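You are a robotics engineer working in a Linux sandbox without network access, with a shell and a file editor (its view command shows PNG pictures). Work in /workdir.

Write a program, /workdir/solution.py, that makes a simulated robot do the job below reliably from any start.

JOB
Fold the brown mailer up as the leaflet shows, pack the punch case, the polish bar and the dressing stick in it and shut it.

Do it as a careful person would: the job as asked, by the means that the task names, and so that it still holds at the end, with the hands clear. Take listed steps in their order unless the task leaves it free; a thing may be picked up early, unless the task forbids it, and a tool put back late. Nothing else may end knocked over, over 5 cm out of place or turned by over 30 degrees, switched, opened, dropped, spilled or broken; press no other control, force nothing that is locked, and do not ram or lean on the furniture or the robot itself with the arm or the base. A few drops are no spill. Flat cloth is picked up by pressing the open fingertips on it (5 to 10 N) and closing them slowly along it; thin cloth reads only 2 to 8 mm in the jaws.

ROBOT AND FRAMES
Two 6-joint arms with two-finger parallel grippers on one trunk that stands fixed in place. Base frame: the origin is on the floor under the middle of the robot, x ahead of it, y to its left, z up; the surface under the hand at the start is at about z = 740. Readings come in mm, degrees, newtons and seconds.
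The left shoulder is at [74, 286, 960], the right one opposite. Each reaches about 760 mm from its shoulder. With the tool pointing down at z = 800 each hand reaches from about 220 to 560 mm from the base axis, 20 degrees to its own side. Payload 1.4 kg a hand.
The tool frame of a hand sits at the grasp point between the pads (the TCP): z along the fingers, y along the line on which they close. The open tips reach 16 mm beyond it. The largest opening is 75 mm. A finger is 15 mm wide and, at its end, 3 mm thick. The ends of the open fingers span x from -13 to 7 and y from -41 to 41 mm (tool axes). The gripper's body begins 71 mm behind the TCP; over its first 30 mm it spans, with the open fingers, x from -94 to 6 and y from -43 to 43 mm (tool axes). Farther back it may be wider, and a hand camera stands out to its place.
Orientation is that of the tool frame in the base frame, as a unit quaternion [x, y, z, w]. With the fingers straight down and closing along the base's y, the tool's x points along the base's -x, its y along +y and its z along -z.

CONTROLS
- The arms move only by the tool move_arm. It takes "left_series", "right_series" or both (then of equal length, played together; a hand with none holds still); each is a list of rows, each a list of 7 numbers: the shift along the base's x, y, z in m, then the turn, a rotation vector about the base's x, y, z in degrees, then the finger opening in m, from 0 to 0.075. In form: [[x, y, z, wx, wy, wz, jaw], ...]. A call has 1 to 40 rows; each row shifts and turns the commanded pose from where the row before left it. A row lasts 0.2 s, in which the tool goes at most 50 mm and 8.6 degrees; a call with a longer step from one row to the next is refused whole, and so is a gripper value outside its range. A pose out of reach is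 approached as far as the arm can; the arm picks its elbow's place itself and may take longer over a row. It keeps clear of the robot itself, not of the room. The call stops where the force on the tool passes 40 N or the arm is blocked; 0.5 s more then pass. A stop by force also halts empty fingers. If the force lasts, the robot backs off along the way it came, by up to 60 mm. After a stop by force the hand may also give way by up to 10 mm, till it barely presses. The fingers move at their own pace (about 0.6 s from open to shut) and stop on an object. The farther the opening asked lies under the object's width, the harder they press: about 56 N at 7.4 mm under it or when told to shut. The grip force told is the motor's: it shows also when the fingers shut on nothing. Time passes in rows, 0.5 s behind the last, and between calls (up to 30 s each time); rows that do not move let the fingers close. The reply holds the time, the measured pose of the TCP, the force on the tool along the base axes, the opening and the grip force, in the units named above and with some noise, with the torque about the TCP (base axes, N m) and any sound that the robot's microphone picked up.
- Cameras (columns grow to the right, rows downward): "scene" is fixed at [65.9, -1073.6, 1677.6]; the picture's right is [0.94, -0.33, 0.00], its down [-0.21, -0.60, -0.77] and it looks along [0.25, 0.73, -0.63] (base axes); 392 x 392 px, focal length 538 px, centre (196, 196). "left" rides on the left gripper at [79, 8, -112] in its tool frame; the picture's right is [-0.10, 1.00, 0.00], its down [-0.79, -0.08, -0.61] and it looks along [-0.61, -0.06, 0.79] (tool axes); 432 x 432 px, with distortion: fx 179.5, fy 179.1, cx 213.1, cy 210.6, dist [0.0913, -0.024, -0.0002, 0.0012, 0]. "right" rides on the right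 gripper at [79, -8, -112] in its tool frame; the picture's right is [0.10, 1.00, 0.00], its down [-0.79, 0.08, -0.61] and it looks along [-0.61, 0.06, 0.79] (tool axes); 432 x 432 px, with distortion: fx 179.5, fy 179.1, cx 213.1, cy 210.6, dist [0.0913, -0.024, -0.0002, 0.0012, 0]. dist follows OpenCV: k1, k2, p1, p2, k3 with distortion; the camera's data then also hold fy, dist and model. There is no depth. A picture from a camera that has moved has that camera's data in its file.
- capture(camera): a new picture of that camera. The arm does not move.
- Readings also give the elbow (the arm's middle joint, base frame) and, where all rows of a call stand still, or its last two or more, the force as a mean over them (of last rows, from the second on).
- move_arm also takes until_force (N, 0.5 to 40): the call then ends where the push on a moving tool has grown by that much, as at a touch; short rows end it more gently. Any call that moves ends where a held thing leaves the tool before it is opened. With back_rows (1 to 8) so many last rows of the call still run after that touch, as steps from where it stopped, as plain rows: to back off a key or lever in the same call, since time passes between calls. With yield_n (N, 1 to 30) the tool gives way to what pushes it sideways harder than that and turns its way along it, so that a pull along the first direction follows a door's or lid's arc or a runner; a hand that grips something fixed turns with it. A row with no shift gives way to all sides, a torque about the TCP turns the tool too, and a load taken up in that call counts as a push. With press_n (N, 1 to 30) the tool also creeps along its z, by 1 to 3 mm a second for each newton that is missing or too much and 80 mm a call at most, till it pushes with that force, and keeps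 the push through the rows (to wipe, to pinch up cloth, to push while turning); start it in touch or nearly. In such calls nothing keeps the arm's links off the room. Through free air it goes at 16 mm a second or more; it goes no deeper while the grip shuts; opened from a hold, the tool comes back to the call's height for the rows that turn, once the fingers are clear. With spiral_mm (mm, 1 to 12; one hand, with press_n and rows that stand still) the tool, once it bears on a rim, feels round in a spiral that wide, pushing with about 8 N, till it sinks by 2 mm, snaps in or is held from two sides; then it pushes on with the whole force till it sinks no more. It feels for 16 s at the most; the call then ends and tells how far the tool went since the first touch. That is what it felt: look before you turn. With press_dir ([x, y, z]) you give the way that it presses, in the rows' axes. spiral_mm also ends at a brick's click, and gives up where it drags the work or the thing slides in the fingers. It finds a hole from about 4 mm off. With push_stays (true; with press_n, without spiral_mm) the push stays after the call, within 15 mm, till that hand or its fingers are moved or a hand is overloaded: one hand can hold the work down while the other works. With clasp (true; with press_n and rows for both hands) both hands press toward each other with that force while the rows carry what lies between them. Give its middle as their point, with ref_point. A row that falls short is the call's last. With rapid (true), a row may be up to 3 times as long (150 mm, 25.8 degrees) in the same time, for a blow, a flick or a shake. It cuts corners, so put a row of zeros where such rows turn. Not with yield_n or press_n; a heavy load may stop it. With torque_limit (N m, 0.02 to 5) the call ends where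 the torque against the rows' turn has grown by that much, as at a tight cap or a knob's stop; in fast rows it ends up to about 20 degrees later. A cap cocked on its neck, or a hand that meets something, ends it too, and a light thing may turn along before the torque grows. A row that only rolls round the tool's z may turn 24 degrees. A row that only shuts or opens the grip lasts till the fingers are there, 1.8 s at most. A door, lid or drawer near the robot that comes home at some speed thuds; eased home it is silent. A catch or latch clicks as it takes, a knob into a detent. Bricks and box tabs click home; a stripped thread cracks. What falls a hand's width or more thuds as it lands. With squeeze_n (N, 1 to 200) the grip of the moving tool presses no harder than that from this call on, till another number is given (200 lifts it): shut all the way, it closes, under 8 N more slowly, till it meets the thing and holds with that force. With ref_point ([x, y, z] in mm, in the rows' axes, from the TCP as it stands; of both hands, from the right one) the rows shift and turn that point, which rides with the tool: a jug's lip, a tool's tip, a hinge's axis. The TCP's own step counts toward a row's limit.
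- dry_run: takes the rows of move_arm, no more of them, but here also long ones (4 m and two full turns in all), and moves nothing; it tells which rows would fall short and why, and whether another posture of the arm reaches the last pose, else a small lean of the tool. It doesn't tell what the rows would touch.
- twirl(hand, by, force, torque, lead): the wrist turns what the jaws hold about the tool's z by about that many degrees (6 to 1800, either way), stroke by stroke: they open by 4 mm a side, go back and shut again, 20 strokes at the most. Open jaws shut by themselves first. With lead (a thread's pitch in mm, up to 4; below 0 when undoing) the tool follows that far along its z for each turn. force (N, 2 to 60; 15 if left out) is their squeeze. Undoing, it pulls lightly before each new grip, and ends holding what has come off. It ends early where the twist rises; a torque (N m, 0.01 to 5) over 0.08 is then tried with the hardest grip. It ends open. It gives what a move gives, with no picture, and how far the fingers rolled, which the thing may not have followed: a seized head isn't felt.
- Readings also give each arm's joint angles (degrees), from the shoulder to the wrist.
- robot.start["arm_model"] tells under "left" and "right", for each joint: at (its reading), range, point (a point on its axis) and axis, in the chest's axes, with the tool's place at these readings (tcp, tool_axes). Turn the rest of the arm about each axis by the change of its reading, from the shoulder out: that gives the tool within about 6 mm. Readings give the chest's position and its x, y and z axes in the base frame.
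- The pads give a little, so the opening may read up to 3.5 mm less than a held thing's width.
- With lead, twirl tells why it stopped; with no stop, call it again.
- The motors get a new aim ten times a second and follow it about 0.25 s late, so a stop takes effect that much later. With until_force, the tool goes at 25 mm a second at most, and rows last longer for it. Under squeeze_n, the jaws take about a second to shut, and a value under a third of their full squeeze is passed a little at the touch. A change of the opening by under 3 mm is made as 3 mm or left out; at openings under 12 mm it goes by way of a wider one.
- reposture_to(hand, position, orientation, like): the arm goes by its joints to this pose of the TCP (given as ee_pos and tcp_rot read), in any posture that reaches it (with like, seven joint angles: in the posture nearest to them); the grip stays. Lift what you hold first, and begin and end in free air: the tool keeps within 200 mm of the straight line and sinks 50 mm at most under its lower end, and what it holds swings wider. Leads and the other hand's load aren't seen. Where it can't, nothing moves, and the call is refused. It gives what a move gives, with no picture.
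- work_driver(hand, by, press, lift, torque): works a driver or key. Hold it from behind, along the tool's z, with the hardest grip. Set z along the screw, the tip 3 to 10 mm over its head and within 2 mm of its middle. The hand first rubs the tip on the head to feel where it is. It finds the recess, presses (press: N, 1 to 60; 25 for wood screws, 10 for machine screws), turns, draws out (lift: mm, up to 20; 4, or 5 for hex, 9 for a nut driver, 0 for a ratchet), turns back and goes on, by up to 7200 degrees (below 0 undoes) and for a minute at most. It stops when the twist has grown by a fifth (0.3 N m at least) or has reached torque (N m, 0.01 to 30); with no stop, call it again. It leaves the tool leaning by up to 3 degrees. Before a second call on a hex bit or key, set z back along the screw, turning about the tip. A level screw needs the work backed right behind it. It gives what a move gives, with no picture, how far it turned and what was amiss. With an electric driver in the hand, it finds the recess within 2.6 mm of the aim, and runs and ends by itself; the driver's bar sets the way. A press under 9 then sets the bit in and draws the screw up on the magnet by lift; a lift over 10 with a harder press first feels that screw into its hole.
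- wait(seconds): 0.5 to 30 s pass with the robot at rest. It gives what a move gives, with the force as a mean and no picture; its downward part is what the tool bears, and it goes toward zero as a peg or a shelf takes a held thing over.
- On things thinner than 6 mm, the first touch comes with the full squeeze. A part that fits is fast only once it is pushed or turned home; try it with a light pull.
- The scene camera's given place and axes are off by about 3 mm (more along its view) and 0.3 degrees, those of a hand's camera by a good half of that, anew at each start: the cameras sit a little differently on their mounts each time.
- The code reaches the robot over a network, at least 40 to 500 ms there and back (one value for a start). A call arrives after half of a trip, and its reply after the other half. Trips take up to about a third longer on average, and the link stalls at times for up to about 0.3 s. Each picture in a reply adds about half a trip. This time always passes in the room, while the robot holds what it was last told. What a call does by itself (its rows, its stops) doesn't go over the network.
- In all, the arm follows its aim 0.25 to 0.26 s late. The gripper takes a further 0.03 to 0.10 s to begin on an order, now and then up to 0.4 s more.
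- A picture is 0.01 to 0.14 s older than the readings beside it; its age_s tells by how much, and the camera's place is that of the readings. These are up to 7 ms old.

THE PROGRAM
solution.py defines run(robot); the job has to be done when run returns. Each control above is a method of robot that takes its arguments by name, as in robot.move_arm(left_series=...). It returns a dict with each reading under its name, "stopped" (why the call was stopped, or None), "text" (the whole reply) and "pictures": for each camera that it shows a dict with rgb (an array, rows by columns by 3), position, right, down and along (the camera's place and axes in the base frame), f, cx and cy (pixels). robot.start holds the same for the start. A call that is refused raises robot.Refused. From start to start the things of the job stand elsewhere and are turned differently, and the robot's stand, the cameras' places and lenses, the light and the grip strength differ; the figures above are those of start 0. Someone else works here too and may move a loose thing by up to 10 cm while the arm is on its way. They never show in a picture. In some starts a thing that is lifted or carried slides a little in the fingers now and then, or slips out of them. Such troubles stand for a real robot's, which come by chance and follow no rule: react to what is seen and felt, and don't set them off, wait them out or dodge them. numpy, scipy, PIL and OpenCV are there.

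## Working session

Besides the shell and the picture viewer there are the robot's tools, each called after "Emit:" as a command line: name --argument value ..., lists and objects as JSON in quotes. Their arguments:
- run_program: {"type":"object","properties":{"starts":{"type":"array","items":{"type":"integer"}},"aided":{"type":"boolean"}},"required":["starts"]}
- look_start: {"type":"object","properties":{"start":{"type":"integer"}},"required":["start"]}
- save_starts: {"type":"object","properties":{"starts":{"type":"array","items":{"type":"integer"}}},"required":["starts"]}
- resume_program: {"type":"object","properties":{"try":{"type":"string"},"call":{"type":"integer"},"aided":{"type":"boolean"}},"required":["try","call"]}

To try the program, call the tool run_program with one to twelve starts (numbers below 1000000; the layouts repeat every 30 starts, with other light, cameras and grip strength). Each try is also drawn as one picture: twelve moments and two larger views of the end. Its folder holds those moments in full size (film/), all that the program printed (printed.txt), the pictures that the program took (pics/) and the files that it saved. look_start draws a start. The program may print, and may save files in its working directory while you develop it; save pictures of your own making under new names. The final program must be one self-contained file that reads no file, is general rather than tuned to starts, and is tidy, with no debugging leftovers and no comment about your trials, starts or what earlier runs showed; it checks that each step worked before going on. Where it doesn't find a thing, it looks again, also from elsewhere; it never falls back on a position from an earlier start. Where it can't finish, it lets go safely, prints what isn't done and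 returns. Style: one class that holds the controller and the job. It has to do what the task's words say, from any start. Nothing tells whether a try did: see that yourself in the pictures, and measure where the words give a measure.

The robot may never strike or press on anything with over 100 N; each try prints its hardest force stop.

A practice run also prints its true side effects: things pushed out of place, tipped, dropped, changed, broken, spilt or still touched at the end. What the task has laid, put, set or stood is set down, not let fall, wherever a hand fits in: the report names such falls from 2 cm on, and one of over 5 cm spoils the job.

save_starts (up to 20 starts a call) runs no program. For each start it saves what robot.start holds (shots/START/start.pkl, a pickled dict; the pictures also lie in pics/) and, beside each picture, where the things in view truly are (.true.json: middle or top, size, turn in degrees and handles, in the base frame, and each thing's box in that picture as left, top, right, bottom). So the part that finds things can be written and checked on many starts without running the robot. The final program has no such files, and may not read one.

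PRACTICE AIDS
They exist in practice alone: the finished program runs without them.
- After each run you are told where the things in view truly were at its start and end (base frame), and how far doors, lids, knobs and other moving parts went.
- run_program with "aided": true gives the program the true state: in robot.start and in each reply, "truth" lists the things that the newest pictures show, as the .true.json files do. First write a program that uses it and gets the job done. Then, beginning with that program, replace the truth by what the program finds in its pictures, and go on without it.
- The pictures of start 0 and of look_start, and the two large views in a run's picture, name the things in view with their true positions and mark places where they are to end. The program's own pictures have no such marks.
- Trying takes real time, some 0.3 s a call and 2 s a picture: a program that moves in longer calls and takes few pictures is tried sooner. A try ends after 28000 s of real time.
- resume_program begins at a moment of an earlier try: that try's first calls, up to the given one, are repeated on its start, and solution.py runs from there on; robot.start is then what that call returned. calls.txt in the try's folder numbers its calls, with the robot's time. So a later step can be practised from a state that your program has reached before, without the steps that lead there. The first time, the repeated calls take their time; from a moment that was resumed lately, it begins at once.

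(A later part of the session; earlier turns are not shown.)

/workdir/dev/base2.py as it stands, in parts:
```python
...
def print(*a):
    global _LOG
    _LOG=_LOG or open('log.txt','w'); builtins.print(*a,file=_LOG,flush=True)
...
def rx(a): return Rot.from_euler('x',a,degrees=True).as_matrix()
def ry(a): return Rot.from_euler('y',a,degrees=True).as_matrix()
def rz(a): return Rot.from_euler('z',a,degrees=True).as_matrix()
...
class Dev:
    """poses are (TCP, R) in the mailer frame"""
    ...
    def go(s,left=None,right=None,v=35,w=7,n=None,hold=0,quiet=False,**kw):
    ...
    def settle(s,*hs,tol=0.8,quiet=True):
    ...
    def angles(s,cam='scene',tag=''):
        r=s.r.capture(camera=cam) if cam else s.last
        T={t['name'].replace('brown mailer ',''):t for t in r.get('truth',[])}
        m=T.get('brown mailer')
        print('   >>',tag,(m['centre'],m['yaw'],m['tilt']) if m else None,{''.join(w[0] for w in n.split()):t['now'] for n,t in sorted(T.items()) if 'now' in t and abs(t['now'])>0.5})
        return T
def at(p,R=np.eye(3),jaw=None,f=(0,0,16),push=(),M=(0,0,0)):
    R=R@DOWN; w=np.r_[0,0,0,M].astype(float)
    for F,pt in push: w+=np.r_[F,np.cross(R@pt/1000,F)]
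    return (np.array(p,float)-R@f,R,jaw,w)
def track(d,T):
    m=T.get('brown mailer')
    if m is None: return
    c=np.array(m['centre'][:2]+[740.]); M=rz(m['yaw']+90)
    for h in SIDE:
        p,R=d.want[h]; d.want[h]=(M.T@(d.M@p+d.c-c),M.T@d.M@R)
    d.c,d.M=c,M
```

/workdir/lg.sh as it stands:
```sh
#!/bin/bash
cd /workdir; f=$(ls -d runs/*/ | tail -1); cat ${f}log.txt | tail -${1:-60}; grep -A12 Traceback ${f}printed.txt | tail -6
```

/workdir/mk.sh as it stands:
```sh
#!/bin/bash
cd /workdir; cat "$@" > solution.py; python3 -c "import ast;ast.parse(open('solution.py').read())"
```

Emit:
resume_program --try "033_start27" --call 131 --aided true

```text
start 27: the program ran to its end; ended at 263 s after 22 calls; force stops 0; side effects: parcel front is still touched; picture: runs/039_start27/film.png
truly, at the start (base frame, mm): brown mailer middle [372.0, 45.0, 741.0], turned -89.0 degrees; punch case middle [620.0, 321.0, 748.0], turned 93.0 degrees; brown mailer inside top [376.0, 45.0, 743.0], turned -89.0 degrees; polish bar middle [560.0, -230.0, 748.0], turned 149.0 degrees; dressing stick middle [361.0, -315.0, 748.0], turned -6.0 degrees; brown mailer right inner wall middle [376.0, -169.0, 741.0], turned to 0.0 degrees (shut 90.0, open 0.0); brown mailer right wall top middle [375.0, -130.0, 741.0], turned to 0.0 degrees (shut 90.0, open 0.0); brown mailer right outer wall middle [375.0, -90.0, 741.0], turned to -0.0 degrees (shut 90.0, open 0.0); brown mailer left front ear middle [276.0, 165.0, 741.0], turned to -0.0 degrees (shut 90.0, open 0.0); brown mailer left outer wall middle [370.0, 180.0, 741.0], turned to -0.0 degrees (shut 90.0, open 0.0); brown mailer right back ear middle [469.0, -75.0, 741.0], turned to 0.0 degrees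 (shut 90.0, open 0.0); brown mailer front wall middle [277.0, 43.0, 741.0], turned to -0.0 degrees (shut 90.0, open 0.0); brown mailer right front ear middle [280.0, -78.0, 741.0], turned to -0.0 degrees (shut 90.0, open 0.0); brown mailer left wall top middle [370.0, 220.0, 741.0], turned to 0.0 degrees (shut 90.0, open 0.0); brown mailer left inner wall middle [369.0, 259.0, 741.0], turned to 0.0 degrees (shut 90.0, open 0.0); brown mailer left back ear middle [465.0, 168.0, 741.0], turned to 0.0 degrees (shut 90.0, open 0.0)
truly, at the end (base frame, mm): brown mailer middle [430.0, 39.0, 742.0], turned -91.0 degrees; punch case middle [620.0, 321.0, 748.0], turned 93.0 degrees; brown mailer inside top [434.0, 39.0, 743.0], turned -91.0 degrees; polish bar middle [560.0, -230.0, 748.0], turned 149.0 degrees; dressing stick middle [361.0, -315.0, 748.0], turned -6.0 degrees; brown mailer right wall top middle [429.0, -57.0, 816.0], turned to 69.4 degrees (shut 90.0, open 0.0); brown mailer left front ear middle [371.0, 161.0, 777.0], turned to 0.9 degrees (shut 90.0, open 0.0); brown mailer front wall middle [369.0, 39.0, 778.0], turned to 87.0 degrees (shut 90.0, open 0.0); brown mailer right inner wall middle [429.0, -53.0, 781.0], turned to 109.4 degrees (shut 90.0, open 0.0); brown mailer right outer wall middle [429.0, -60.0, 778.0], turned to 89.9 degrees (shut 90.0, open 0.0); brown mailer right front ear middle [394.0, -56.0, 778.0], turned to 89.6 degrees (shut 90.0, open 0.0); brown mailer left outer wall middle [432.0, 174.0, 742.0], turned to 0.1 degrees (shut 90.0, open 0.0); brown mailer left wall top middle [432.0, 213.0, 742.0], turned to 0.6 degrees (shut 90.0, open 0.0); brown mailer right back ear middle [522.0, -84.0, 742.0], turned to 1.0 degrees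 (shut 90.0, open 0.0); brown mailer left inner wall middle [433.0, 253.0, 742.0], turned to 0.2 degrees (shut 90.0, open 0.0); brown mailer left back ear middle [526.0, 159.0, 742.0], turned to 1.1 degrees (shut 90.0, open 0.0)
truly, parts that move: brown mailer right inner wall turns from 90 (shut) to 0 (open) degrees: 0 at the start, 0 to 110.3 on the way, 109.4 at the end; brown mailer right wall top turns from 90 (shut) to 0 (open) degrees: 0 at the start, -0.6 to 98.4 on the way, 69.4 at the end; brown mailer right outer wall turns from 90 (shut) to 0 (open) degrees: -0 at the start, -0.2 to 90.3 on the way, 89.9 at the end; brown mailer left front ear turns from 90 (shut) to 0 (open) degrees: -0 at the start, -0 to 0.9 on the way, 0.9 at the end; brown mailer left outer wall turns from 90 (shut) to 0 (open) degrees: -0 at the start, -0 to 0.2 on the way, 0.1 at the end; brown mailer right back ear turns from 90 (shut) to 0 (open) degrees: 0 at the start, 0 to 1.1 on the way, 1 at the end; brown mailer front wall turns from 90 (shut) to 0 (open) degrees: -0 at the start, -0 to 91.9 on the way, 87 at the end; brown mailer right front ear turns from 90 (shut) to 0 (open) degrees: -0 at the start, -0 to 90 on the way, 89.6 at the end
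```

```bash
cd /workdir && ./lg.sh
```

```text
   >>  ([433.0, 37.0, 742.0], -92.0, 0) {'fw': 91.9, 'lbe': 1.1, 'lfe': 0.9, 'lwt': 0.7, 'rbe': 1.1, 'rfe': 84.7, 'riw': 9.9, 'rwt': -0.6}
t229.3 l tip[-58.7  55.8  35.4] err[ 0. -0.  0.] [-0.  0. -0.] F[-2.4, 0.0, 3.9] jaw 2.0 
t232.5 l tip[-67.8  54.6  34.6] err[ -5.5   8.3 -11.1] [1.7 1.5 0.8] F[1.7, -0.4, 6.5] jaw 2.0 
   >>  ([429.0, 38.0, 741.0], -91.0, 0) {'fw': 87.2, 'lbe': 1.1, 'lfe': 0.9, 'lwt': 0.7, 'rbe': 1.1, 'rfe': 84.7, 'riw': 9.9, 'rwt': -0.6}
   >> up ([429.0, 38.0, 742.0], -91.0, 0) {'fw': 87.1, 'lbe': 1.1, 'lfe': 0.9, 'lwt': 0.7, 'rbe': 1.0, 'rfe': 88.1, 'riw': 21.0, 'row': 77.3, 'rwt': 7.7}
t247.1 r tip[  3.4 -78.5  50.4] err[ 0.6 -4.5 -1.1] [-0.4 -0.1 -0.2] F[0.6, -0.7, 1.0] jaw 63.2 
   >> (75, 30, 48) ([429.0, 38.0, 741.0], -91.0, 0) {'fw': 87.1, 'lfe': 0.9, 'lwt': 0.7, 'rbe': 1.0, 'rfe': 90.0, 'riw': 29.1, 'row': 90.3, 'rwt': 75.3}
t249.7 r tip[  2.3 -81.2  34.5] err[ 2.1 -1.7  1.1] [ 0.7 -0.6 -0.2] F[-7.0, -3.9, 3.6] jaw 42.2 
   >> (95, 48, 54) ([429.0, 38.0, 741.0], -91.0, 0) {'fw': 87.1, 'lfe': 0.9, 'lwt': 0.7, 'rbe': 1.0, 'rfe': 89.4, 'riw': 41.8, 'row': 88.8, 'rwt': 98.3}
t252.6 r tip[  1.1 -88.8  26.5] err[0. 0. 0.] [0. 0. 0.] F[0.5, -0.4, 0.5] jaw 22.8 
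   !! ['stopped in row 6 (right hand): the held thing left the tool; the commanded pose is now the measured one']
   >> (95, 72, 58) ([429.0, 38.0, 742.0], -91.0, 0) {'fw': 87.1, 'lfe': 0.9, 'lwt': 0.7, 'rbe': 1.0, 'rfe': 89.5, 'riw': 69.3, 'row': 89.2, 'rwt': 94.2}
t255.8 r tip[ -0.5 -94.4  14.2] err[0. 0. 0.] [0. 0. 0.] F[-1.0, 0.0, -0.6] jaw 10.9 
   !! ['stopped in row 5 (right hand): the held thing left the tool; the commanded pose is now the measured one']
   >> (90, 90, 58) ([430.0, 38.0, 742.0], -91.0, 0) {'fw': 87.0, 'lfe': 0.9, 'lwt': 0.7, 'rbe': 1.0, 'rfe': 89.6, 'riw': 109.5, 'row': 89.9, 'rwt': 69.3}
t258.3 r tip[ -0.2 -95.4  13.9] err[ 0.3 -1.  -0.3] [-0.1  0.  -0. ] F[-0.1, 0.4, 0.9] jaw 8.2 
   >> sq ([430.0, 39.0, 742.0], -91.0, 0) {'fw': 87.0, 'lfe': 0.9, 'lwt': 0.7, 'rbe': 1.0, 'rfe': 89.5, 'riw': 110.3, 'row': 90.0, 'rwt': 69.9}
t260.6 r tip[ -0.4 -95.2  13.9] err[ 0.1 -0.8 -0.3] [-0.2 -0.  -0.1] F[0.4, 0.1, 0.7] jaw 40.5 
   >> open ([430.0, 39.0, 742.0], -91.0, 0) {'fw': 87.0, 'lfe': 0.9, 'lwt': 0.7, 'rbe': 1.0, 'rfe': 89.6, 'riw': 109.4, 'row': 89.9, 'rwt': 69.4}
t262.6 r tip[  0.1 -96.5 113.6] err[ 0.6 -2.1 -0.6] [-0.3  0.1 -0.1] F[0.6, 0.4, -0.8] jaw 40.5 
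   >>  ([430.0, 39.0, 742.0], -91.0, 0) {'fw': 87.0, 'lbe': 1.1, 'lfe': 0.9, 'lwt': 0.6, 'rbe': 1.0, 'rfe': 89.6, 'riw': 109.4, 'row': 89.9, 'rwt': 69.4}
```

```bash
cd /workdir; tail -25 runs/039_start27/calls.txt; cat runs/039_start27/printed.txt | head; python3 mont.py 039 right last=6 k=3
```

```text
129 226.8 s capture
130 229.0 s move_arm
131 229.3 s capture
132 229.8 s capture
133 232.5 s move_arm
134 232.9 s capture
135 235.9 s move_arm
136 237.6 s move_arm
137 242.3 s move_arm
138 242.6 s capture
139 244.5 s move_arm
140 247.1 s move_arm
141 247.4 s capture
142 249.7 s move_arm
143 250.0 s capture
144 252.6 s move_arm
145 253.0 s capture
146 255.8 s move_arm
147 256.2 s capture
148 258.3 s move_arm
149 258.6 s capture
150 260.6 s move_arm
151 260.9 s capture
152 262.6 s move_arm
153 263.0 s capture
runs/039_start27 (864, 1296, 3)
```

View /workdir/v/a.png

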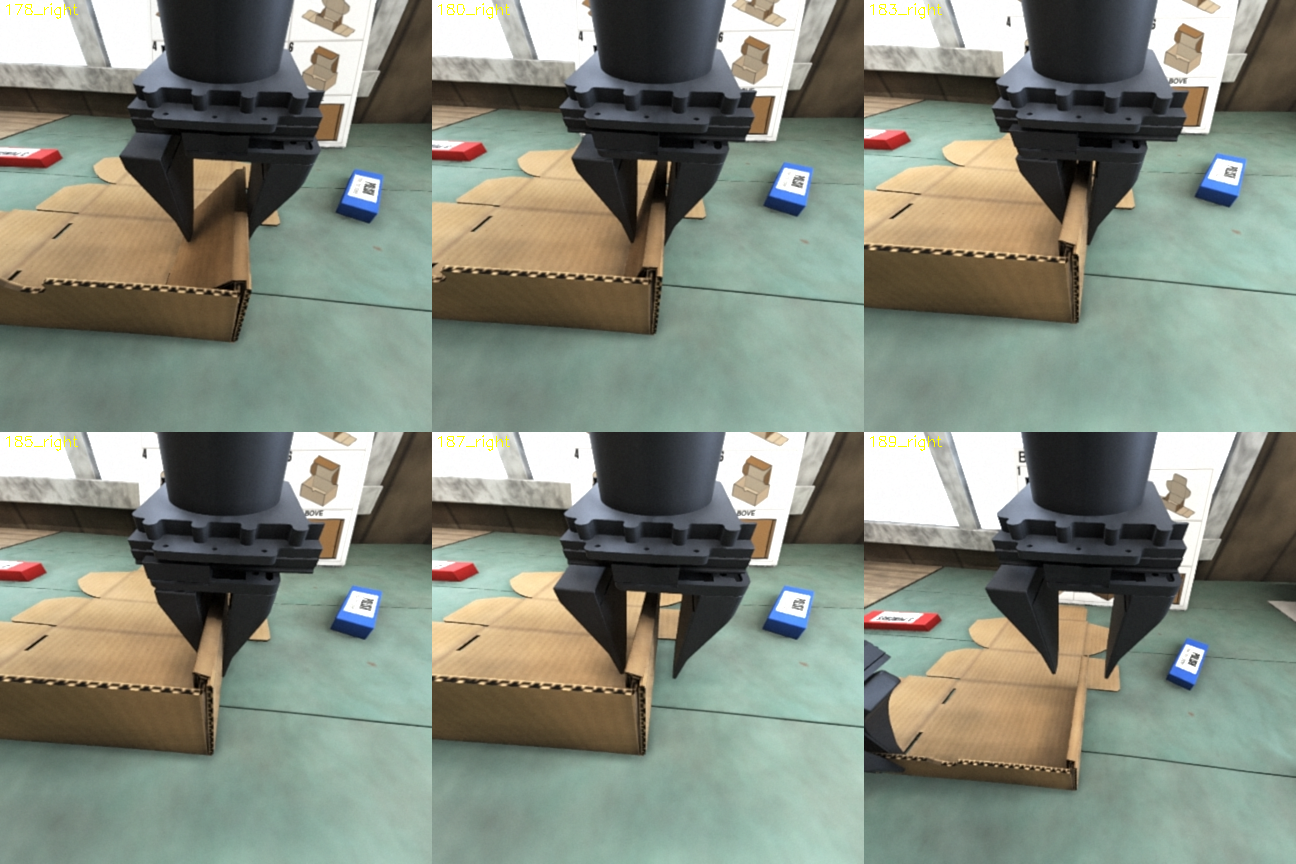

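```bash
cd /workdir && cat > dev/e24.py <<'E'
def run(robot):
    d=Dev(robot); track(d,d.angles('right'))
    R=rz(90); f=(-1,0,16)
    P=lambda z,N=0,j=50:at([0,-94,z],R,j,f,[([0,0,-N],f)])
    d.go(right=P(110),quiet=True); d.go(right=P(85),v=10); d.settle('right')
    for N in (3,6,10,14,18,23):
        r=d.go(right=P(77,N),v=3,hold=2); d.angles('right',N)
    print(r['text'])
    d.go(right=[P(77),P(110)]); d.angles('right','free')
    G=lambda a,r,j=None,N=0:at(np.array([-59,50,1.5])+ry(a-90)@[0,0,r],ry(a-90)@rx(-30)@rz(-90),j,(-1,0,16),[([0,0,-N],(-1,0,16))])
    d.go(left=G(86,40,0),hold=1); d.go(left=G(86,40,60),hold=3); d.go(left=G(86,130)); d.angles('right');d.angles()
E
./mk.sh dev/base2.py dev/ops.py dev/e24.py
```

```text
(no output)
```

Emit:
resume_program --try "039_start27" --call 153 --aided true

```text
start 27: the program ran to its end; ended at 296 s after 26 calls; force stops 0; side effects: none; picture: runs/040_start27/film.png
truly, at the start (base frame, mm): brown mailer middle [372.0, 45.0, 741.0], turned -89.0 degrees; punch case middle [620.0, 321.0, 748.0], turned 93.0 degrees; brown mailer inside top [376.0, 45.0, 743.0], turned -89.0 degrees; polish bar middle [560.0, -230.0, 748.0], turned 149.0 degrees; dressing stick middle [361.0, -315.0, 748.0], turned -6.0 degrees; brown mailer right inner wall middle [376.0, -169.0, 741.0], turned to 0.0 degrees (shut 90.0, open 0.0); brown mailer right wall top middle [375.0, -130.0, 741.0], turned to 0.0 degrees (shut 90.0, open 0.0); brown mailer right outer wall middle [375.0, -90.0, 741.0], turned to -0.0 degrees (shut 90.0, open 0.0); brown mailer left front ear middle [276.0, 165.0, 741.0], turned to -0.0 degrees (shut 90.0, open 0.0); brown mailer left outer wall middle [370.0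, 180.0, 741.0], turned to -0.0 degrees (shut 90.0, open 0.0); brown mailer right back ear middle [469.0, -75.0, 741.0], turned to 0.0 degrees (shut 90.0, open 0.0); brown mailer front wall middle [277.0, 43.0, 741.0], turned to -0.0 degrees (shut 90.0, open 0.0); brown mailer right front ear middle [280.0, -78.0, 741.0], turned to -0.0 degrees (shut 90.0, open 0.0); brown mailer left wall top middle [370.0, 220.0, 741.0], turned to 0.0 degrees (shut 90.0, open 0.0); brown mailer left inner wall middle [369.0, 259.0, 741.0], turned to 0.0 degrees (shut 90.0, open 0.0); brown mailer left back ear middle [465.0, 168.0, 741.0], turned to 0.0 degrees (shut 90.0, open 0.0)
truly, at the end (base frame, mm): brown mailer middle [428.0, 38.0, 742.0], turned -91.0 degrees; punch case middle [620.0, 321.0, 748.0], turned 93.0 degrees; brown mailer inside top [432.0, 38.0, 743.0], turned -91.0 degrees; polish bar middle [560.0, -230.0, 748.0], turned 149.0 degrees; dressing stick middle [361.0, -315.0, 748.0], turned -6.0 degrees; brown mailer right wall top middle [428.0, -58.0, 816.0], turned to 69.6 degrees (shut 90.0, open 0.0); brown mailer right inner wall middle [428.0, -53.0, 781.0], turned to 108.6 degrees (shut 90.0, open 0.0); brown mailer right outer wall middle [428.0, -61.0, 778.0], turned to 89.8 degrees (shut 90.0, open 0.0); brown mailer right front ear middle [393.0, -57.0, 778.0], turned to 89.5 degrees (shut 90.0, open 0.0); brown mailer front wall middle [367.0, 38.0, 778.0], turned to 86.3 degrees (shut 90.0, open 0.0); brown mailer left front ear middle [369.0, 160.0, 777.0], turned to 0.9 degrees (shut 90.0, open 0.0); brown mailer right back ear middle [521.0, -85.0, 742.0], turned to 1.0 degrees (shut 90.0, open 0.0); brown mailer left outer wall middle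 [430.0, 173.0, 742.0], turned to 0.2 degrees (shut 90.0, open 0.0); brown mailer back wall middle [524.0, 37.0, 742.0], turned to -0.1 degrees (shut 90.0, open 0.0); brown mailer left wall top middle [430.0, 213.0, 742.0], turned to 0.6 degrees (shut 90.0, open 0.0); brown mailer left inner wall middle [430.0, 252.0, 742.0], turned to 0.2 degrees (shut 90.0, open 0.0)
truly, parts that move: brown mailer right inner wall turns from 90 (shut) to 0 (open) degrees: 0 at the start, 0 to 110.3 on the way, 108.6 at the end; brown mailer right wall top turns from 90 (shut) to 0 (open) degrees: 0 at the start, -0.6 to 98.4 on the way, 69.6 at the end; brown mailer right outer wall turns from 90 (shut) to 0 (open) degrees: -0 at the start, -0.2 to 90.3 on the way, 89.8 at the end; brown mailer left front ear turns from 90 (shut) to 0 (open) degrees: -0 at the start, -0 to 0.9 on the way, 0.9 at the end; brown mailer left outer wall turns from 90 (shut) to 0 (open) degrees: -0 at the start, -0 to 0.3 on the way, 0.2 at the end; brown mailer right back ear turns from 90 (shut) to 0 (open) degrees: 0 at the start, 0 to 1.1 on the way, 1 at the end; brown mailer front wall turns from 90 (shut) to 0 (open) degrees: -0 at the start, -0 to 91.9 on the way, 86.3 at the end; brown mailer right front ear turns from 90 (shut) to 0 (open) degrees: -0 at the start, -0 to 90 on the way, 89.5 at the end
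```

```bash
cd /workdir && ./lg.sh
```

```text
   >>  ([430.0, 39.0, 742.0], -91.0, 0) {'fw': 87.0, 'lbe': 1.1, 'lfe': 0.9, 'lwt': 0.6, 'rbe': 1.0, 'rfe': 89.6, 'riw': 109.4, 'row': 89.9, 'rwt': 69.4}
t268.9 r tip[  0.3 -94.2  88.1] err[0.5 0.6 3.1] [0.6 0.7 0.4] F[1.7, 2.6, 0.3] jaw 50.3 
t273.9 r tip[ -0.5 -95.6  83.8] err[-0.5 -0.7 -1.2] [ 0.2  0.3 -0.1] F[0.8, 0.2, -0.3] jaw 50.3 settled 3
t275.8 r tip[ -1.1 -94.9  75.9] err[-1.   0.1 -1.1] [0.1 0.5 0.1] F[0.0, 0.3, 3.9] jaw 50.3 
   >> 3 ([430.0, 38.0, 742.0], -91.0, 0) {'fw': 87.0, 'lfe': 0.9, 'lwt': 0.6, 'rbe': 1.0, 'rfe': 89.6, 'riw': 108.9, 'row': 89.8, 'rwt': 69.6}
t277.7 r tip[ -1.3 -94.6  75.1] err[-1.2  0.3 -1.9] [ 0.2  0.4 -0.1] F[1.3, 1.2, 6.3] jaw 50.3 
   >> 6 ([430.0, 39.0, 742.0], -91.0, 0) {'fw': 87.0, 'lfe': 0.9, 'lwt': 0.6, 'rbe': 1.0, 'rfe': 89.5, 'riw': 108.8, 'row': 89.8, 'rwt': 69.6}
t279.8 r tip[ -1.6 -94.7  74.1] err[-1.5  0.2 -2.9] [ 0.3  0.5 -0.2] F[-0.1, -0.2, 10.5] jaw 50.3 
   >> 10 ([430.0, 39.0, 742.0], -91.0, 0) {'fw': 87.0, 'lfe': 0.9, 'lwt': 0.6, 'rbe': 1.0, 'rfe': 89.5, 'riw': 108.7, 'row': 89.8, 'rwt': 69.7}
t281.7 r tip[ -1.7 -95.   73.5] err[-1.6 -0.1 -3.5] [ 0.2  0.6 -0.1] F[-2.1, -0.8, 13.8] jaw 50.3 
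   >> 14 ([430.0, 39.0, 742.0], -91.0, 0) {'fw': 87.0, 'lfe': 0.9, 'lwt': 0.6, 'rbe': 1.0, 'rfe': 89.5, 'riw': 108.6, 'row': 89.8, 'rwt': 69.8}
t283.8 r tip[ -1.6 -95.1  72.7] err[-1.5 -0.2 -4.3] [ 0.3  0.5 -0.2] F[-0.1, 1.8, 18.1] jaw 50.3 
   >> 18 ([430.0, 39.0, 742.0], -91.0, 0) {'fw': 87.0, 'lfe': 0.9, 'lwt': 0.6, 'rbe': 1.0, 'rfe': 89.5, 'riw': 108.4, 'row': 89.8, 'rwt': 70.0}
t285.9 r tip[ -1.7 -95.1  71.8] err[-1.6 -0.2 -5.2] [ 0.4  0.6 -0.1] F[0.1, 0.7, 21.4] jaw 50.3 
   >> 23 ([430.0, 39.0, 742.0], -91.0, 0) {'fw': 87.0, 'lfe': 0.9, 'lwt': 0.6, 'rbe': 1.0, 'rfe': 89.5, 'riw': 108.3, 'row': 89.8, 'rwt': 70.0}
time: 285.9
left_ee_pos: [368.8, 102.7, 788.1]
left_tcp_rot: [0.686, 0.686, -0.165, 0.177]
left_force: [-0.1, -0.4, -0.1]
left_mean force: [0.35, 0.11, -0.11]
left_moment: [0.06, 0.07, 0.03]
left_gripper_width: 2.0
left_gripper_force: 53.7
left_joint angles: [27.4, 26.6, 0.0, 119.2, 19.5, 65.9, -59.4]
left_elbow: [183.0, 235.8, 1196.0]
right_ee_pos: [426.9, -51.9, 830.0]
right_tcp_rot: [-0.702, 0.712, 0.019, 0.009]
right_force: [0.1, 0.7, 21.4]
right_mean force: [-0.22, 0.52, 21.61]
right_moment: [0.0, -0.14, 0.0]
right_gripper_width: 50.3
right_gripper_force: 0.1
right_joint angles: [37.7, 49.6, 0.0, 67.7, 62.0, 87.8, -51.4]
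right_elbow: [234.8, -165.1, 1130.9]
right joints allow a turn about the tool's z of: [170.0, -60.0]
chest position: [-0.5, 0.0, 960.1]
chest axes: [[1.0, 0.0, 0.0003], [0.0, 1.0, 0.0], [-0.0003, 0.0, 1.0]]
stops so far: 1, the hardest at 40 N
t288.5 r tip[ -0.6 -96.6 109.7] err[-0.5 -1.7 -0.3] [ 0.3  0.2 -0.2] F[-4.3, -2.6, -1.1] jaw 50.3 
   >> free ([430.0, 38.0, 742.0], -91.0, 0) {'fw': 87.0, 'lbe': 1.1, 'lfe': 0.9, 'lwt': 0.6, 'rbe': 1.0, 'rfe': 89.5, 'riw': 108.6, 'row': 89.8, 'rwt': 69.7}
t290.3 l tip[-64.   52.9  38.2] err[-2.1  1.8 -2.6] [0.6 0.8 0.5] F[1.5, -1.2, -1.2] jaw 2.0 
t292.9 l tip[-63.8  51.6  40.3] err[-2.   0.8 -0.6] [-0.1  0.4  0.4] F[-0.3, 0.3, 0.7] jaw 60.2 
t294.4 l tip[-66.8  50.1 129.3] err[ 1.3 -0.8 -1.4] [-0.2  0.1  0.2] F[-1.0, 1.1, -2.6] jaw 60.2 
   >>  ([428.0, 38.0, 742.0], -91.0, 0) {'fw': 86.3, 'lfe': 0.9, 'lwt': 0.6, 'rbe': 1.0, 'rfe': 89.5, 'riw': 108.6, 'row': 89.8, 'rwt': 69.6}
   >>  ([428.0, 38.0, 742.0], -91.0, 0) {'fw': 86.3, 'lfe': 0.9, 'lwt': 0.6, 'rbe': 1.0, 'rfe': 89.5, 'riw': 108.6, 'row': 89.8, 'rwt': 69.6}
```

```bash
cd /workdir && cat dev/e19.py; cat dev/vis0.py; ls runs/013_start27/pics | head -40; python3 mont.py 013_start27 right k=4 s=0.7
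```

```text
def run(robot):
    d=Dev(robot); track(d,d.angles('right')); h='right'
    G=lambda x,z,l,j=None,N=0:at([x,-95,z],ry(-l),j,(0,0,16),[([0,0,-N],(6,0,-71))])
    d.go(right=G(0,36,10,16),hold=2); d.go(right=G(25,25,35),n=8); d.angles(h)
    d.go(right=G(25,12,35),n=3,hold=1); d.angles(h)
    for z,N in ((8,4),(7,10)):
        d.go(right=G(25,z,35,None,N),hold=2); d.angles(h,N)
    d.go(right=G(25,7,35,0,10),hold=4,squeeze_n=12); d.angles(h,'sq')
    for N in (16,22):
        d.go(right=G(25,6,35,None,N),hold=2); d.angles(h,N)
    d.go(right=G(25,10,35),hold=1)
    d.go(right=G(25,10,35,40),hold=3); d.angles('right','open'); d.go(right=G(-20,110,30)); d.angles('right')
    p,R=d.want['left']
    d.go(left=(p,R,60),hold=3); d.go(left=(p+[0,0,100],R)); d.angles('right');d.angles()
import cv2,numpy as np,pickle
from scipy.spatial.transform import Rotation as Rot
def project(pic,P):
    d=np.asarray(P,float)-pic['position']
    z=d@pic['along']; zz=np.maximum(z,1e-3); x=d@pic['right']/zz; y=d@pic['down']/zz
    k=pic.get('dist',np.zeros(5)); r2=np.minimum(x*x+y*y,3.2); g=1+k[0]*r2+k[1]*r2*r2
    xd=x*g+2*k[2]*x*y+k[3]*(r2+2*x*x); yd=y*g+k[2]*(r2+2*y*y)+2*k[3]*x*y
    return np.stack([pic['f']*xd+pic['cx'],pic.get('fy',pic['f'])*yd+pic['cy']],-1)
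def ortho(pic,c,yaw,z,xr,yr,sc):
    xs=np.arange(xr[1],xr[0],-1/sc); ys=np.arange(yr[1],yr[0],-1/sc)
    X,Y=np.meshgrid(xs,ys,indexing='ij'); a=np.radians(yaw)
    P=np.stack([c[0]+X*np.cos(a)-Y*np.sin(a),c[1]+X*np.sin(a)+Y*np.cos(a),0*X+z],-1)
    uv=project(pic,P).astype(np.float32)
    return cv2.remap(pic['rgb'][...,::-1].copy(),uv[...,0],uv[...,1],cv2.INTER_CUBIC)
def grid(im,xr,yr,sc,step=50):
    for x in range(int(np.ceil(xr[0]/step))*step,xr[1],step):
        v=int((xr[1]-x)*sc); cv2.line(im,(0,v),(im.shape[1],v),(0,0,255),1); cv2.putText(im,str(x),(2,v-2),0,0.4,(255,255,255),1)
    for y in range(int(np.ceil(yr[0]/step))*step,yr[1],step):
        u=int((yr[1]-y)*sc); cv2.line(im,(u,0),(u,im.shape[0]),(0,0,255),1); cv2.putText(im,str(y),(u+2,10),0,0.4,(255,255,255),1)
    return im
000_left.json
000_left.png
000_right.json
000_right.png
000_scene.json
000_scene.png
003_right.json
003_right.png
006_right.json
006_right.png
009_right.json
009_right.png
011_right.json
011_right.png
014_right.json
014_right.png
016_right.json
016_right.png
019_right.json
019_right.png
021_right.json
021_right.png
024_right.json
024_right.png
026_right.json
026_right.png
029_right.json
029_right.png
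031_right.json
031_right.png
034_right.json
034_right.png
036_right.json
036_right.png
039_right.json
039_right.png
041_right.json
041_right.png
044_right.json
044_right.png
runs/013_start27 (2114, 1208, 3)
```

View /workdir/v/a.png

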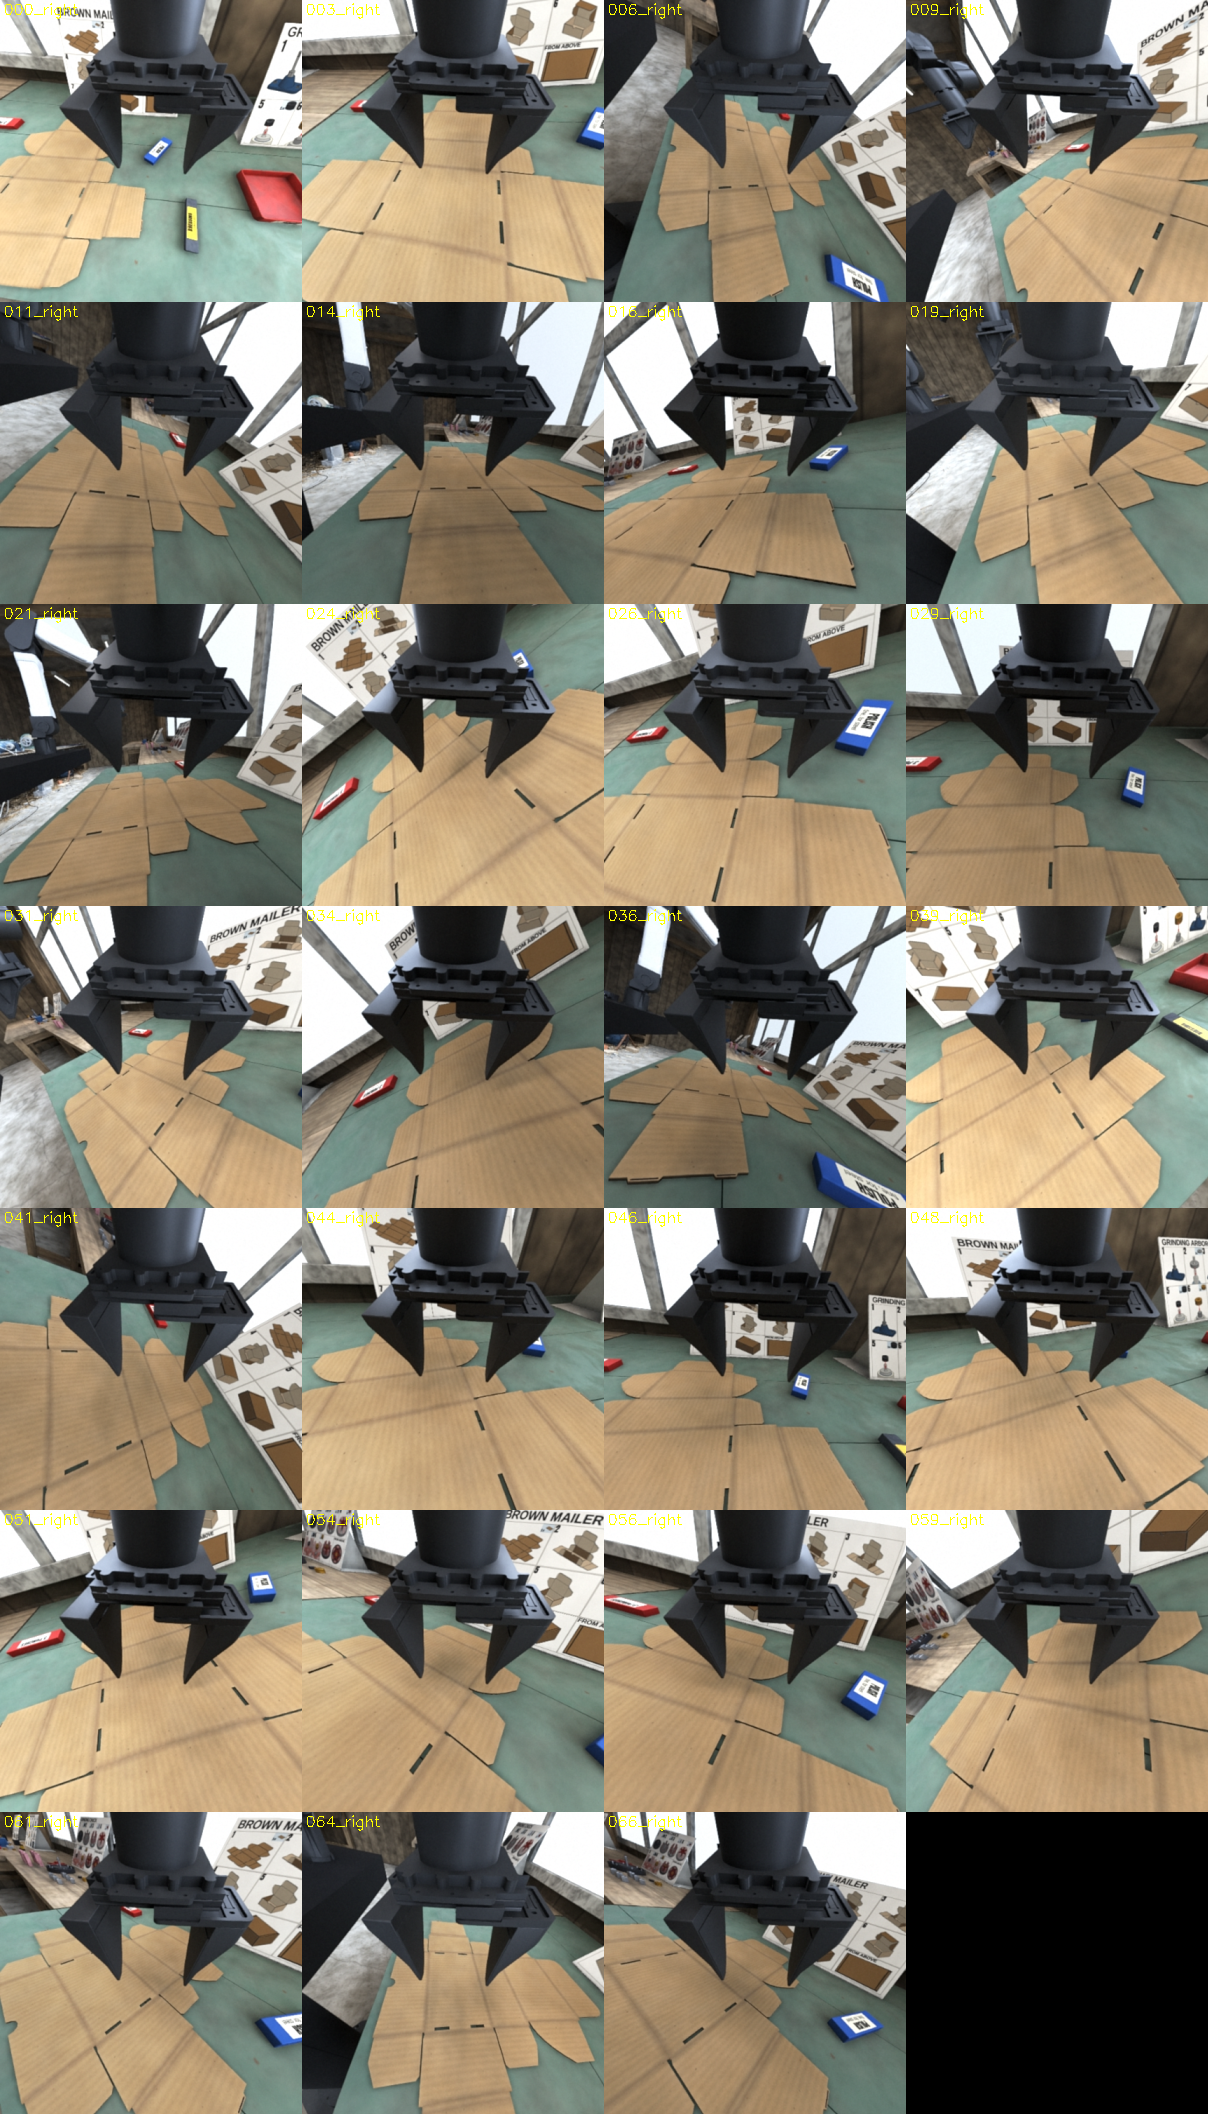

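```bash
cd /workdir && tail -3 runs/040_start27/calls.txt; cat > dev/e25.py <<'E'
def run(robot):
    d=Dev(robot); track(d,d.angles('right')); h='right'
    G=lambda x,z,l,j=None,N=0:at([x,-95,z],ry(-l),j,(0,0,16),[([0,0,-N],(6,0,-71))])
    d.go(right=G(0,110,10,30),quiet=True); d.go(right=G(25,85,35),quiet=True); d.settle(h); d.go(right=G(25,25,35),n=8); d.angles(h)
    d.go(right=G(25,12,35),n=3,hold=1); d.angles(h)
    d.go(right=G(25,12,35,0),hold=5,squeeze_n=6); d.angles(h,'sq')
    for z,N in ((8,4),(7,10),(6,16),(5,22)):
        d.go(right=G(25,z,35,None,N),hold=2); d.angles(h,N)
    d.go(right=G(25,5,35,0,22),hold=4,squeeze_n=25); d.angles(h,'sq25')
    d.go(right=G(25,5,35,14,22),hold=4); d.angles(h,'open14')
    d.go(right=G(25,10,35),hold=1)
    d.go(right=G(25,10,35,40),hold=3); d.angles('right','open'); d.go(right=G(-20,110,30)); d.angles('right')
E
./mk.sh dev/base2.py dev/ops.py dev/e25.py
```

```text
177 294.4 s move_arm
178 294.8 s capture
179 295.3 s capture
```

Emit:
resume_program --try "040_start27" --call 179 --aided true

```text
start 27: the program ran to its end; ended at 337 s after 30 calls; force stops 0; side effects: none; picture: runs/041_start27/film.png
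truly, at the start (base frame, mm): brown mailer middle [372.0, 45.0, 741.0], turned -89.0 degrees; punch case middle [620.0, 321.0, 748.0], turned 93.0 degrees; brown mailer inside top [376.0, 45.0, 743.0], turned -89.0 degrees; polish bar middle [560.0, -230.0, 748.0], turned 149.0 degrees; dressing stick middle [361.0, -315.0, 748.0], turned -6.0 degrees; brown mailer right inner wall middle [376.0, -169.0, 741.0], turned to 0.0 degrees (shut 90.0, open 0.0); brown mailer right wall top middle [375.0, -130.0, 741.0], turned to 0.0 degrees (shut 90.0, open 0.0); brown mailer right outer wall middle [375.0, -90.0, 741.0], turned to -0.0 degrees (shut 90.0, open 0.0); brown mailer left front ear middle [276.0, 165.0, 741.0], turned to -0.0 degrees (shut 90.0, open 0.0); brown mailer left outer wall middle [370.0, 180.0, 741.0], turned to -0.0 degrees (shut 90.0, open 0.0); brown mailer right back ear middle [469.0, -75.0, 741.0], turned to 0.0 degrees (shut 90.0, open 0.0); brown mailer front wall middle [277.0, 43.0, 741.0], turned to -0.0 degrees (shut 90.0, open 0.0); brown mailer right front ear middle [280.0, -78.0, 741.0], turned to -0.0 degrees (shut 90.0, open 0.0); brown mailer left wall top middle [370.0, 220.0, 741.0], turned to 0.0 degrees (shut 90.0, open 0.0); brown mailer left inner wall middle [369.0, 259.0, 741.0], turned to 0.0 degrees (shut 90.0, open 0.0); brown mailer left back ear middle [465.0, 168.0, 741.0], turned to 0.0 degrees (shut 90.0, open 0.0)
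truly, at the end (base frame, mm): brown mailer middle [429.0, 39.0, 742.0], turned -91.0 degrees; punch case middle [620.0, 321.0, 748.0], turned 93.0 degrees; brown mailer inside top [433.0, 39.0, 743.0], turned -91.0 degrees; polish bar middle [560.0, -230.0, 748.0], turned 149.0 degrees; dressing stick middle [361.0, -315.0, 748.0], turned -6.0 degrees; brown mailer right wall top middle [428.0, -57.0, 814.0], turned to 90.8 degrees (shut 90.0, open 0.0); brown mailer right front ear middle [394.0, -56.0, 778.0], turned to 89.5 degrees (shut 90.0, open 0.0); brown mailer right inner wall middle [428.0, -53.0, 778.0], turned to 88.6 degrees (shut 90.0, open 0.0); brown mailer right outer wall middle [428.0, -60.0, 778.0], turned to 89.6 degrees (shut 90.0, open 0.0); brown mailer front wall middle [368.0, 39.0, 778.0], turned to 87.3 degrees (shut 90.0, open 0.0); brown mailer left front ear middle [370.0, 161.0, 777.0], turned to 0.8 degrees (shut 90.0, open 0.0); brown mailer left outer wall middle [430.0, 174.0, 742.0], turned to -0.0 degrees (shut 90.0, open 0.0); brown mailer right back ear middle [522.0, -84.0, 742.0], turned to 1.3 degrees (shut 90.0, open 0.0); brown mailer left wall top middle [431.0, 214.0, 742.0], turned to 0.5 degrees (shut 90.0, open 0.0); brown mailer back wall middle [525.0, 38.0, 742.0], turned to -0.0 degrees (shut 90.0, open 0.0); brown mailer left inner wall middle [431.0, 253.0, 742.0], turned to 0.1 degrees (shut 90.0, open 0.0)
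truly, parts that move: brown mailer right inner wall turns from 90 (shut) to 0 (open) degrees: 0 at the start, 0 to 110.4 on the way, 88.6 at the end; brown mailer right wall top turns from 90 (shut) to 0 (open) degrees: 0 at the start, 0 to 91.7 on the way, 90.8 at the end; brown mailer right outer wall turns from 90 (shut) to 0 (open) degrees: -0 at the start, -0 to 90 on the way, 89.6 at the end; brown mailer left front ear turns from 90 (shut) to 0 (open) degrees: -0 at the start, -0 to 0.9 on the way, 0.8 at the end; brown mailer left outer wall turns from 90 (shut) to 0 (open) degrees: -0 at the start, -0.7 to 0.3 on the way, -0 at the end; brown mailer right back ear turns from 90 (shut) to 0 (open) degrees: 0 at the start, 0 to 1.3 on the way, 1.3 at the end; brown mailer front wall turns from 90 (shut) to 0 (open) degrees: -0 at the start, -0 to 87.3 on the way, 87.3 at the end; brown mailer right front ear turns from 90 (shut) to 0 (open) degrees: -0 at the start, -0 to 89.6 on the way, 89.5 at the end
```

```bash
cd /workdir && ./lg.sh
```

```text
   >>  ([428.0, 38.0, 742.0], -91.0, 0) {'fw': 86.3, 'lbe': 1.1, 'lfe': 0.9, 'lwt': 0.6, 'rbe': 1.0, 'riw': 108.6, 'row': 89.8, 'rwt': 69.6}
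t306.3 r tip[ 25.  -95.2  83.5] err[ 0.  -0.3 -1.4] [0.2 0.2 0.1] F[1.7, 2.2, -1.1] jaw 30.3 settled 3
t308.9 r tip[ 22.9 -94.9  25.3] err[-2.  -0.   0.4] [0.1 0.3 0.3] F[-2.7, -2.4, 2.1] jaw 30.3 
   >>  ([428.0, 38.0, 742.0], -91.0, 0) {'fw': 86.3, 'lfe': 0.9, 'lwt': 0.6, 'rbe': 1.0, 'rfe': 89.5, 'riw': 108.6, 'rlw': 1.0, 'row': 89.8, 'rwt': 69.6}
t311.1 r tip[ 22.7 -96.1  14.6] err[-2.2 -1.2  2.6] [0.2 0.2 0.2] F[-0.7, 0.5, 2.1] jaw 30.3 
   >>  ([428.0, 38.0, 741.0], -91.0, 0) {'fw': 86.2, 'lfe': 0.9, 'lwt': 0.6, 'rbe': 1.0, 'rfe': 89.5, 'riw': 108.5, 'rlw': 1.0, 'row': 89.8, 'rwt': 69.6}
t315.1 r tip[ 23.7 -95.9  14.8] err[-1.3 -1.   2.8] [ 0.2 -0.   0.2] F[0.6, -0.5, 1.7] jaw 9.2 
   >> sq ([429.0, 39.0, 741.0], -91.0, 0) {'fw': 82.6, 'lfe': 0.9, 'rbe': 1.0, 'rfe': 89.6, 'riw': 110.4, 'rlw': 1.0, 'row': 89.9, 'rwt': 69.6}
t317.2 r tip[ 22.7 -95.   13.7] err[-2.3 -0.   5.7] [ 0.1 -0.   0.3] F[-0.7, -1.5, 6.9] jaw 9.2 
   >> 4 ([429.0, 39.0, 741.0], -91.0, 0) {'fw': 82.7, 'lfe': 0.8, 'rbe': 1.0, 'rfe': 89.6, 'riw': 109.1, 'rlw': 1.0, 'row': 89.9, 'rwt': 71.0}
t319.4 r tip[ 22.2 -95.8  11.9] err[-2.8 -0.9  4.9] [0.1 0.1 0.3] F[-3.2, -1.2, 12.6] jaw 9.2 
   >> 10 ([429.0, 39.0, 742.0], -91.0, 0) {'fw': 83.0, 'lfe': 0.8, 'rbe': 1.0, 'rfe': 89.5, 'riw': 104.5, 'rlw': 1.0, 'row': 89.9, 'rwt': 75.7}
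t321.7 r tip[ 21.1 -95.2  10.2] err[-3.9 -0.2  4.3] [-0.2  0.2  0.2] F[-1.1, -1.7, 18.9] jaw 9.2 
   !! ['heard: click, click']
   >> 16 ([429.0, 39.0, 742.0], -91.0, 0) {'fw': 85.9, 'lfe': 0.8, 'rbe': 1.0, 'rfe': 89.5, 'riw': 98.6, 'rlw': 1.0, 'row': 89.7, 'rwt': 81.7}
t323.9 r tip[ 20.8 -97.2   7.9] err[-4.1 -2.1  3. ] [-0.4  0.4  0.1] F[-1.6, -1.5, 23.2] jaw 9.5 
   >> 22 ([429.0, 39.0, 742.0], -91.0, 0) {'fw': 87.2, 'lfe': 0.8, 'rbe': 1.0, 'rfe': 89.5, 'riw': 89.8, 'rlw': 1.0, 'row': 89.6, 'rwt': 90.6}
t326.4 r tip[ 19.9 -97.4   7.3] err[-5.  -2.4  2.3] [-0.5  0.4  0.2] F[-0.4, -0.6, 24.1] jaw 8.8 
   >> sq25 ([429.0, 39.0, 742.0], -91.0, 0) {'fw': 87.2, 'lfe': 0.8, 'rbe': 1.0, 'rfe': 89.5, 'riw': 90.0, 'rlw': 1.0, 'row': 89.9, 'rwt': 90.4}
t329.1 r tip[ 20.6 -96.5   7.7] err[-4.3 -1.4  2.7] [-0.4  0.3  0.1] F[-1.4, 0.3, 23.3] jaw 13.6 
   >> open14 ([429.0, 39.0, 743.0], -91.0, 1) {'fw': 87.3, 'lfe': 0.8, 'low': -0.7, 'rbe': 1.3, 'rfe': 89.5, 'riw': 88.6, 'rlw': 1.1, 'row': 89.6, 'rwt': 91.7}
t331.7 r tip[ 22.8 -93.7  13.2] err[-2.2  1.2  3.1] [ 0.1 -0.3  0. ] F[1.5, 0.0, 0.0] jaw 13.6 
t333.5 r tip[ 23.2 -94.   13.6] err[-1.8  1.   3.5] [ 0.1 -0.3 -0.1] F[0.7, 0.1, -1.3] jaw 39.8 
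   >> open ([429.0, 39.0, 742.0], -91.0, 0) {'fw': 87.3, 'lfe': 0.8, 'rbe': 1.3, 'rfe': 89.5, 'riw': 88.6, 'rlw': 1.1, 'row': 89.6, 'rwt': 90.8}
t335.8 r tip[-16.9 -91.7 111. ] err[3.1 3.3 1. ] [ 0.3 -0.  -0.2] F[-5.1, -4.7, -0.7] jaw 39.8 
   >>  ([429.0, 39.0, 742.0], -91.0, 0) {'fw': 87.3, 'lfe': 0.8, 'rbe': 1.3, 'rfe': 89.5, 'riw': 88.6, 'row': 89.6, 'rwt': 90.8}
```

```bash
cd /workdir
ls v/ | head -50; ls runs/*/pics | wc -l; ls start0 start0/pics
```

```text
a.png
all0.png
all1.png
b.png
cal.pkl
cal1.pkl
s0_left.png
s0_right.png
s0_scene.png
1389
start0:
pics

start0/pics:
000_left.json
000_left.png
000_right.json
000_right.png
000_scene.json
000_scene.png
```

```bash
cd /workdir && ls -la v/; ls runs | head -20; python3 - <<'E'
import cv2,glob
for f in ['start0/pics/000_scene.png','runs/040_start27/film.png']+sorted(glob.glob('runs/040_start27/film/*'))[:20]:
    print(f,cv2.imread(f).shape)
E
```

```text
total 73300
drwxr-xr-x 2 agent agent     4096 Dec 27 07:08 .
drwxr-xr-x 8 agent agent     4096 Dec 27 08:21 ..
-rw-r--r-- 1 agent agent  3710172 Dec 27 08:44 a.png
-rw-r--r-- 1 agent agent  3921164 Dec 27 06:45 all0.png
-rw-r--r-- 1 agent agent  3918883 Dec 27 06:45 all1.png
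-rw-r--r-- 1 agent agent   726156 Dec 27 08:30 b.png
-rw-r--r-- 1 agent agent   252093 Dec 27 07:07 cal.pkl
-rw-r--r-- 1 agent agent 58882184 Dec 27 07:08 cal1.pkl
-rw-r--r-- 1 agent agent   974680 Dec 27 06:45 s0_left.png
-rw-r--r-- 1 agent agent  1323789 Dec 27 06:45 s0_right.png
-rw-r--r-- 1 agent agent  1326830 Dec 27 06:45 s0_scene.png
003_start0
004_start0
005_start27
006_start27
007_start27
008_start27
009_start27
010_start27
011_start27
012_start27
013_start24
013_start27
014_start27
015_start27
016_start27
017_start27
018_start27
019_start27
020_start27
021_start27
start0/pics/000_scene.png (392, 392, 3)
runs/040_start27/film.png (1000, 1280, 3)
runs/040_start27/film/00_229s.png (400, 640, 3)
runs/040_start27/film/01_242s.png (400, 640, 3)
runs/040_start27/film/02_242s.png (400, 640, 3)
runs/040_start27/film/03_256s.png (400, 640, 3)
runs/040_start27/film/04_256s.png (400, 640, 3)
runs/040_start27/film/05_270s.png (400, 640, 3)
runs/040_start27/film/06_270s.png (400, 640, 3)
runs/040_start27/film/07_286s.png (400, 640, 3)
runs/040_start27/film/08_286s.png (400, 640, 3)
runs/040_start27/film/09_295s.png (400, 640, 3)
runs/040_start27/film/10_295s.png (400, 640, 3)
runs/040_start27/film/11_296s.png (400, 640, 3)
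```

```bash
cd /workdir && for r in 003_start0 004_start0 005_start27; do ls runs/$r/pics | tr '\n' ' '; echo; done; python3 mont.py 003_start0 '*' k=5 s=0.5
```

```text
000_left.json 000_left.png 000_right.json 000_right.png 000_scene.json 000_scene.png 005_right.json 005_right.png 007_right.json 007_right.png 009_right.json 009_right.png 010_scene.json 010_scene.png 
000_left.json 000_left.png 000_right.json 000_right.png 000_scene.json 000_scene.png 004_right.json 004_right.png 006_right.json 006_right.png 008_right.json 008_right.png 010_right.json 010_right.png 013_right.json 013_right.png 015_right.json 015_right.png 018_right.json 018_right.png 020_right.json 020_right.png 022_right.json 022_right.png 025_right.json 025_right.png 027_right.json 027_right.png 029_right.json 029_right.png 032_right.json 032_right.png 034_right.json 034_right.png 
000_left.json 000_left.png 000_right.json 000_right.png 000_scene.json 000_scene.png 003_left.json 003_left.png 005_right.json 005_right.png 010_left.json 010_left.png 011_right.json 011_right.png 014_left.json 014_left.png 016_left.json 016_left.png 018_left.json 018_left.png 021_left.json 021_left.png 023_left.json 023_left.png 025_left.json 025_left.png 028_left.json 028_left.png 030_left.json 030_left.png 032_left.json 032_left.png 035_left.json 035_left.png 036_scene.json 036_scene.png 
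runs/003_start0 (432, 1080, 3)
```

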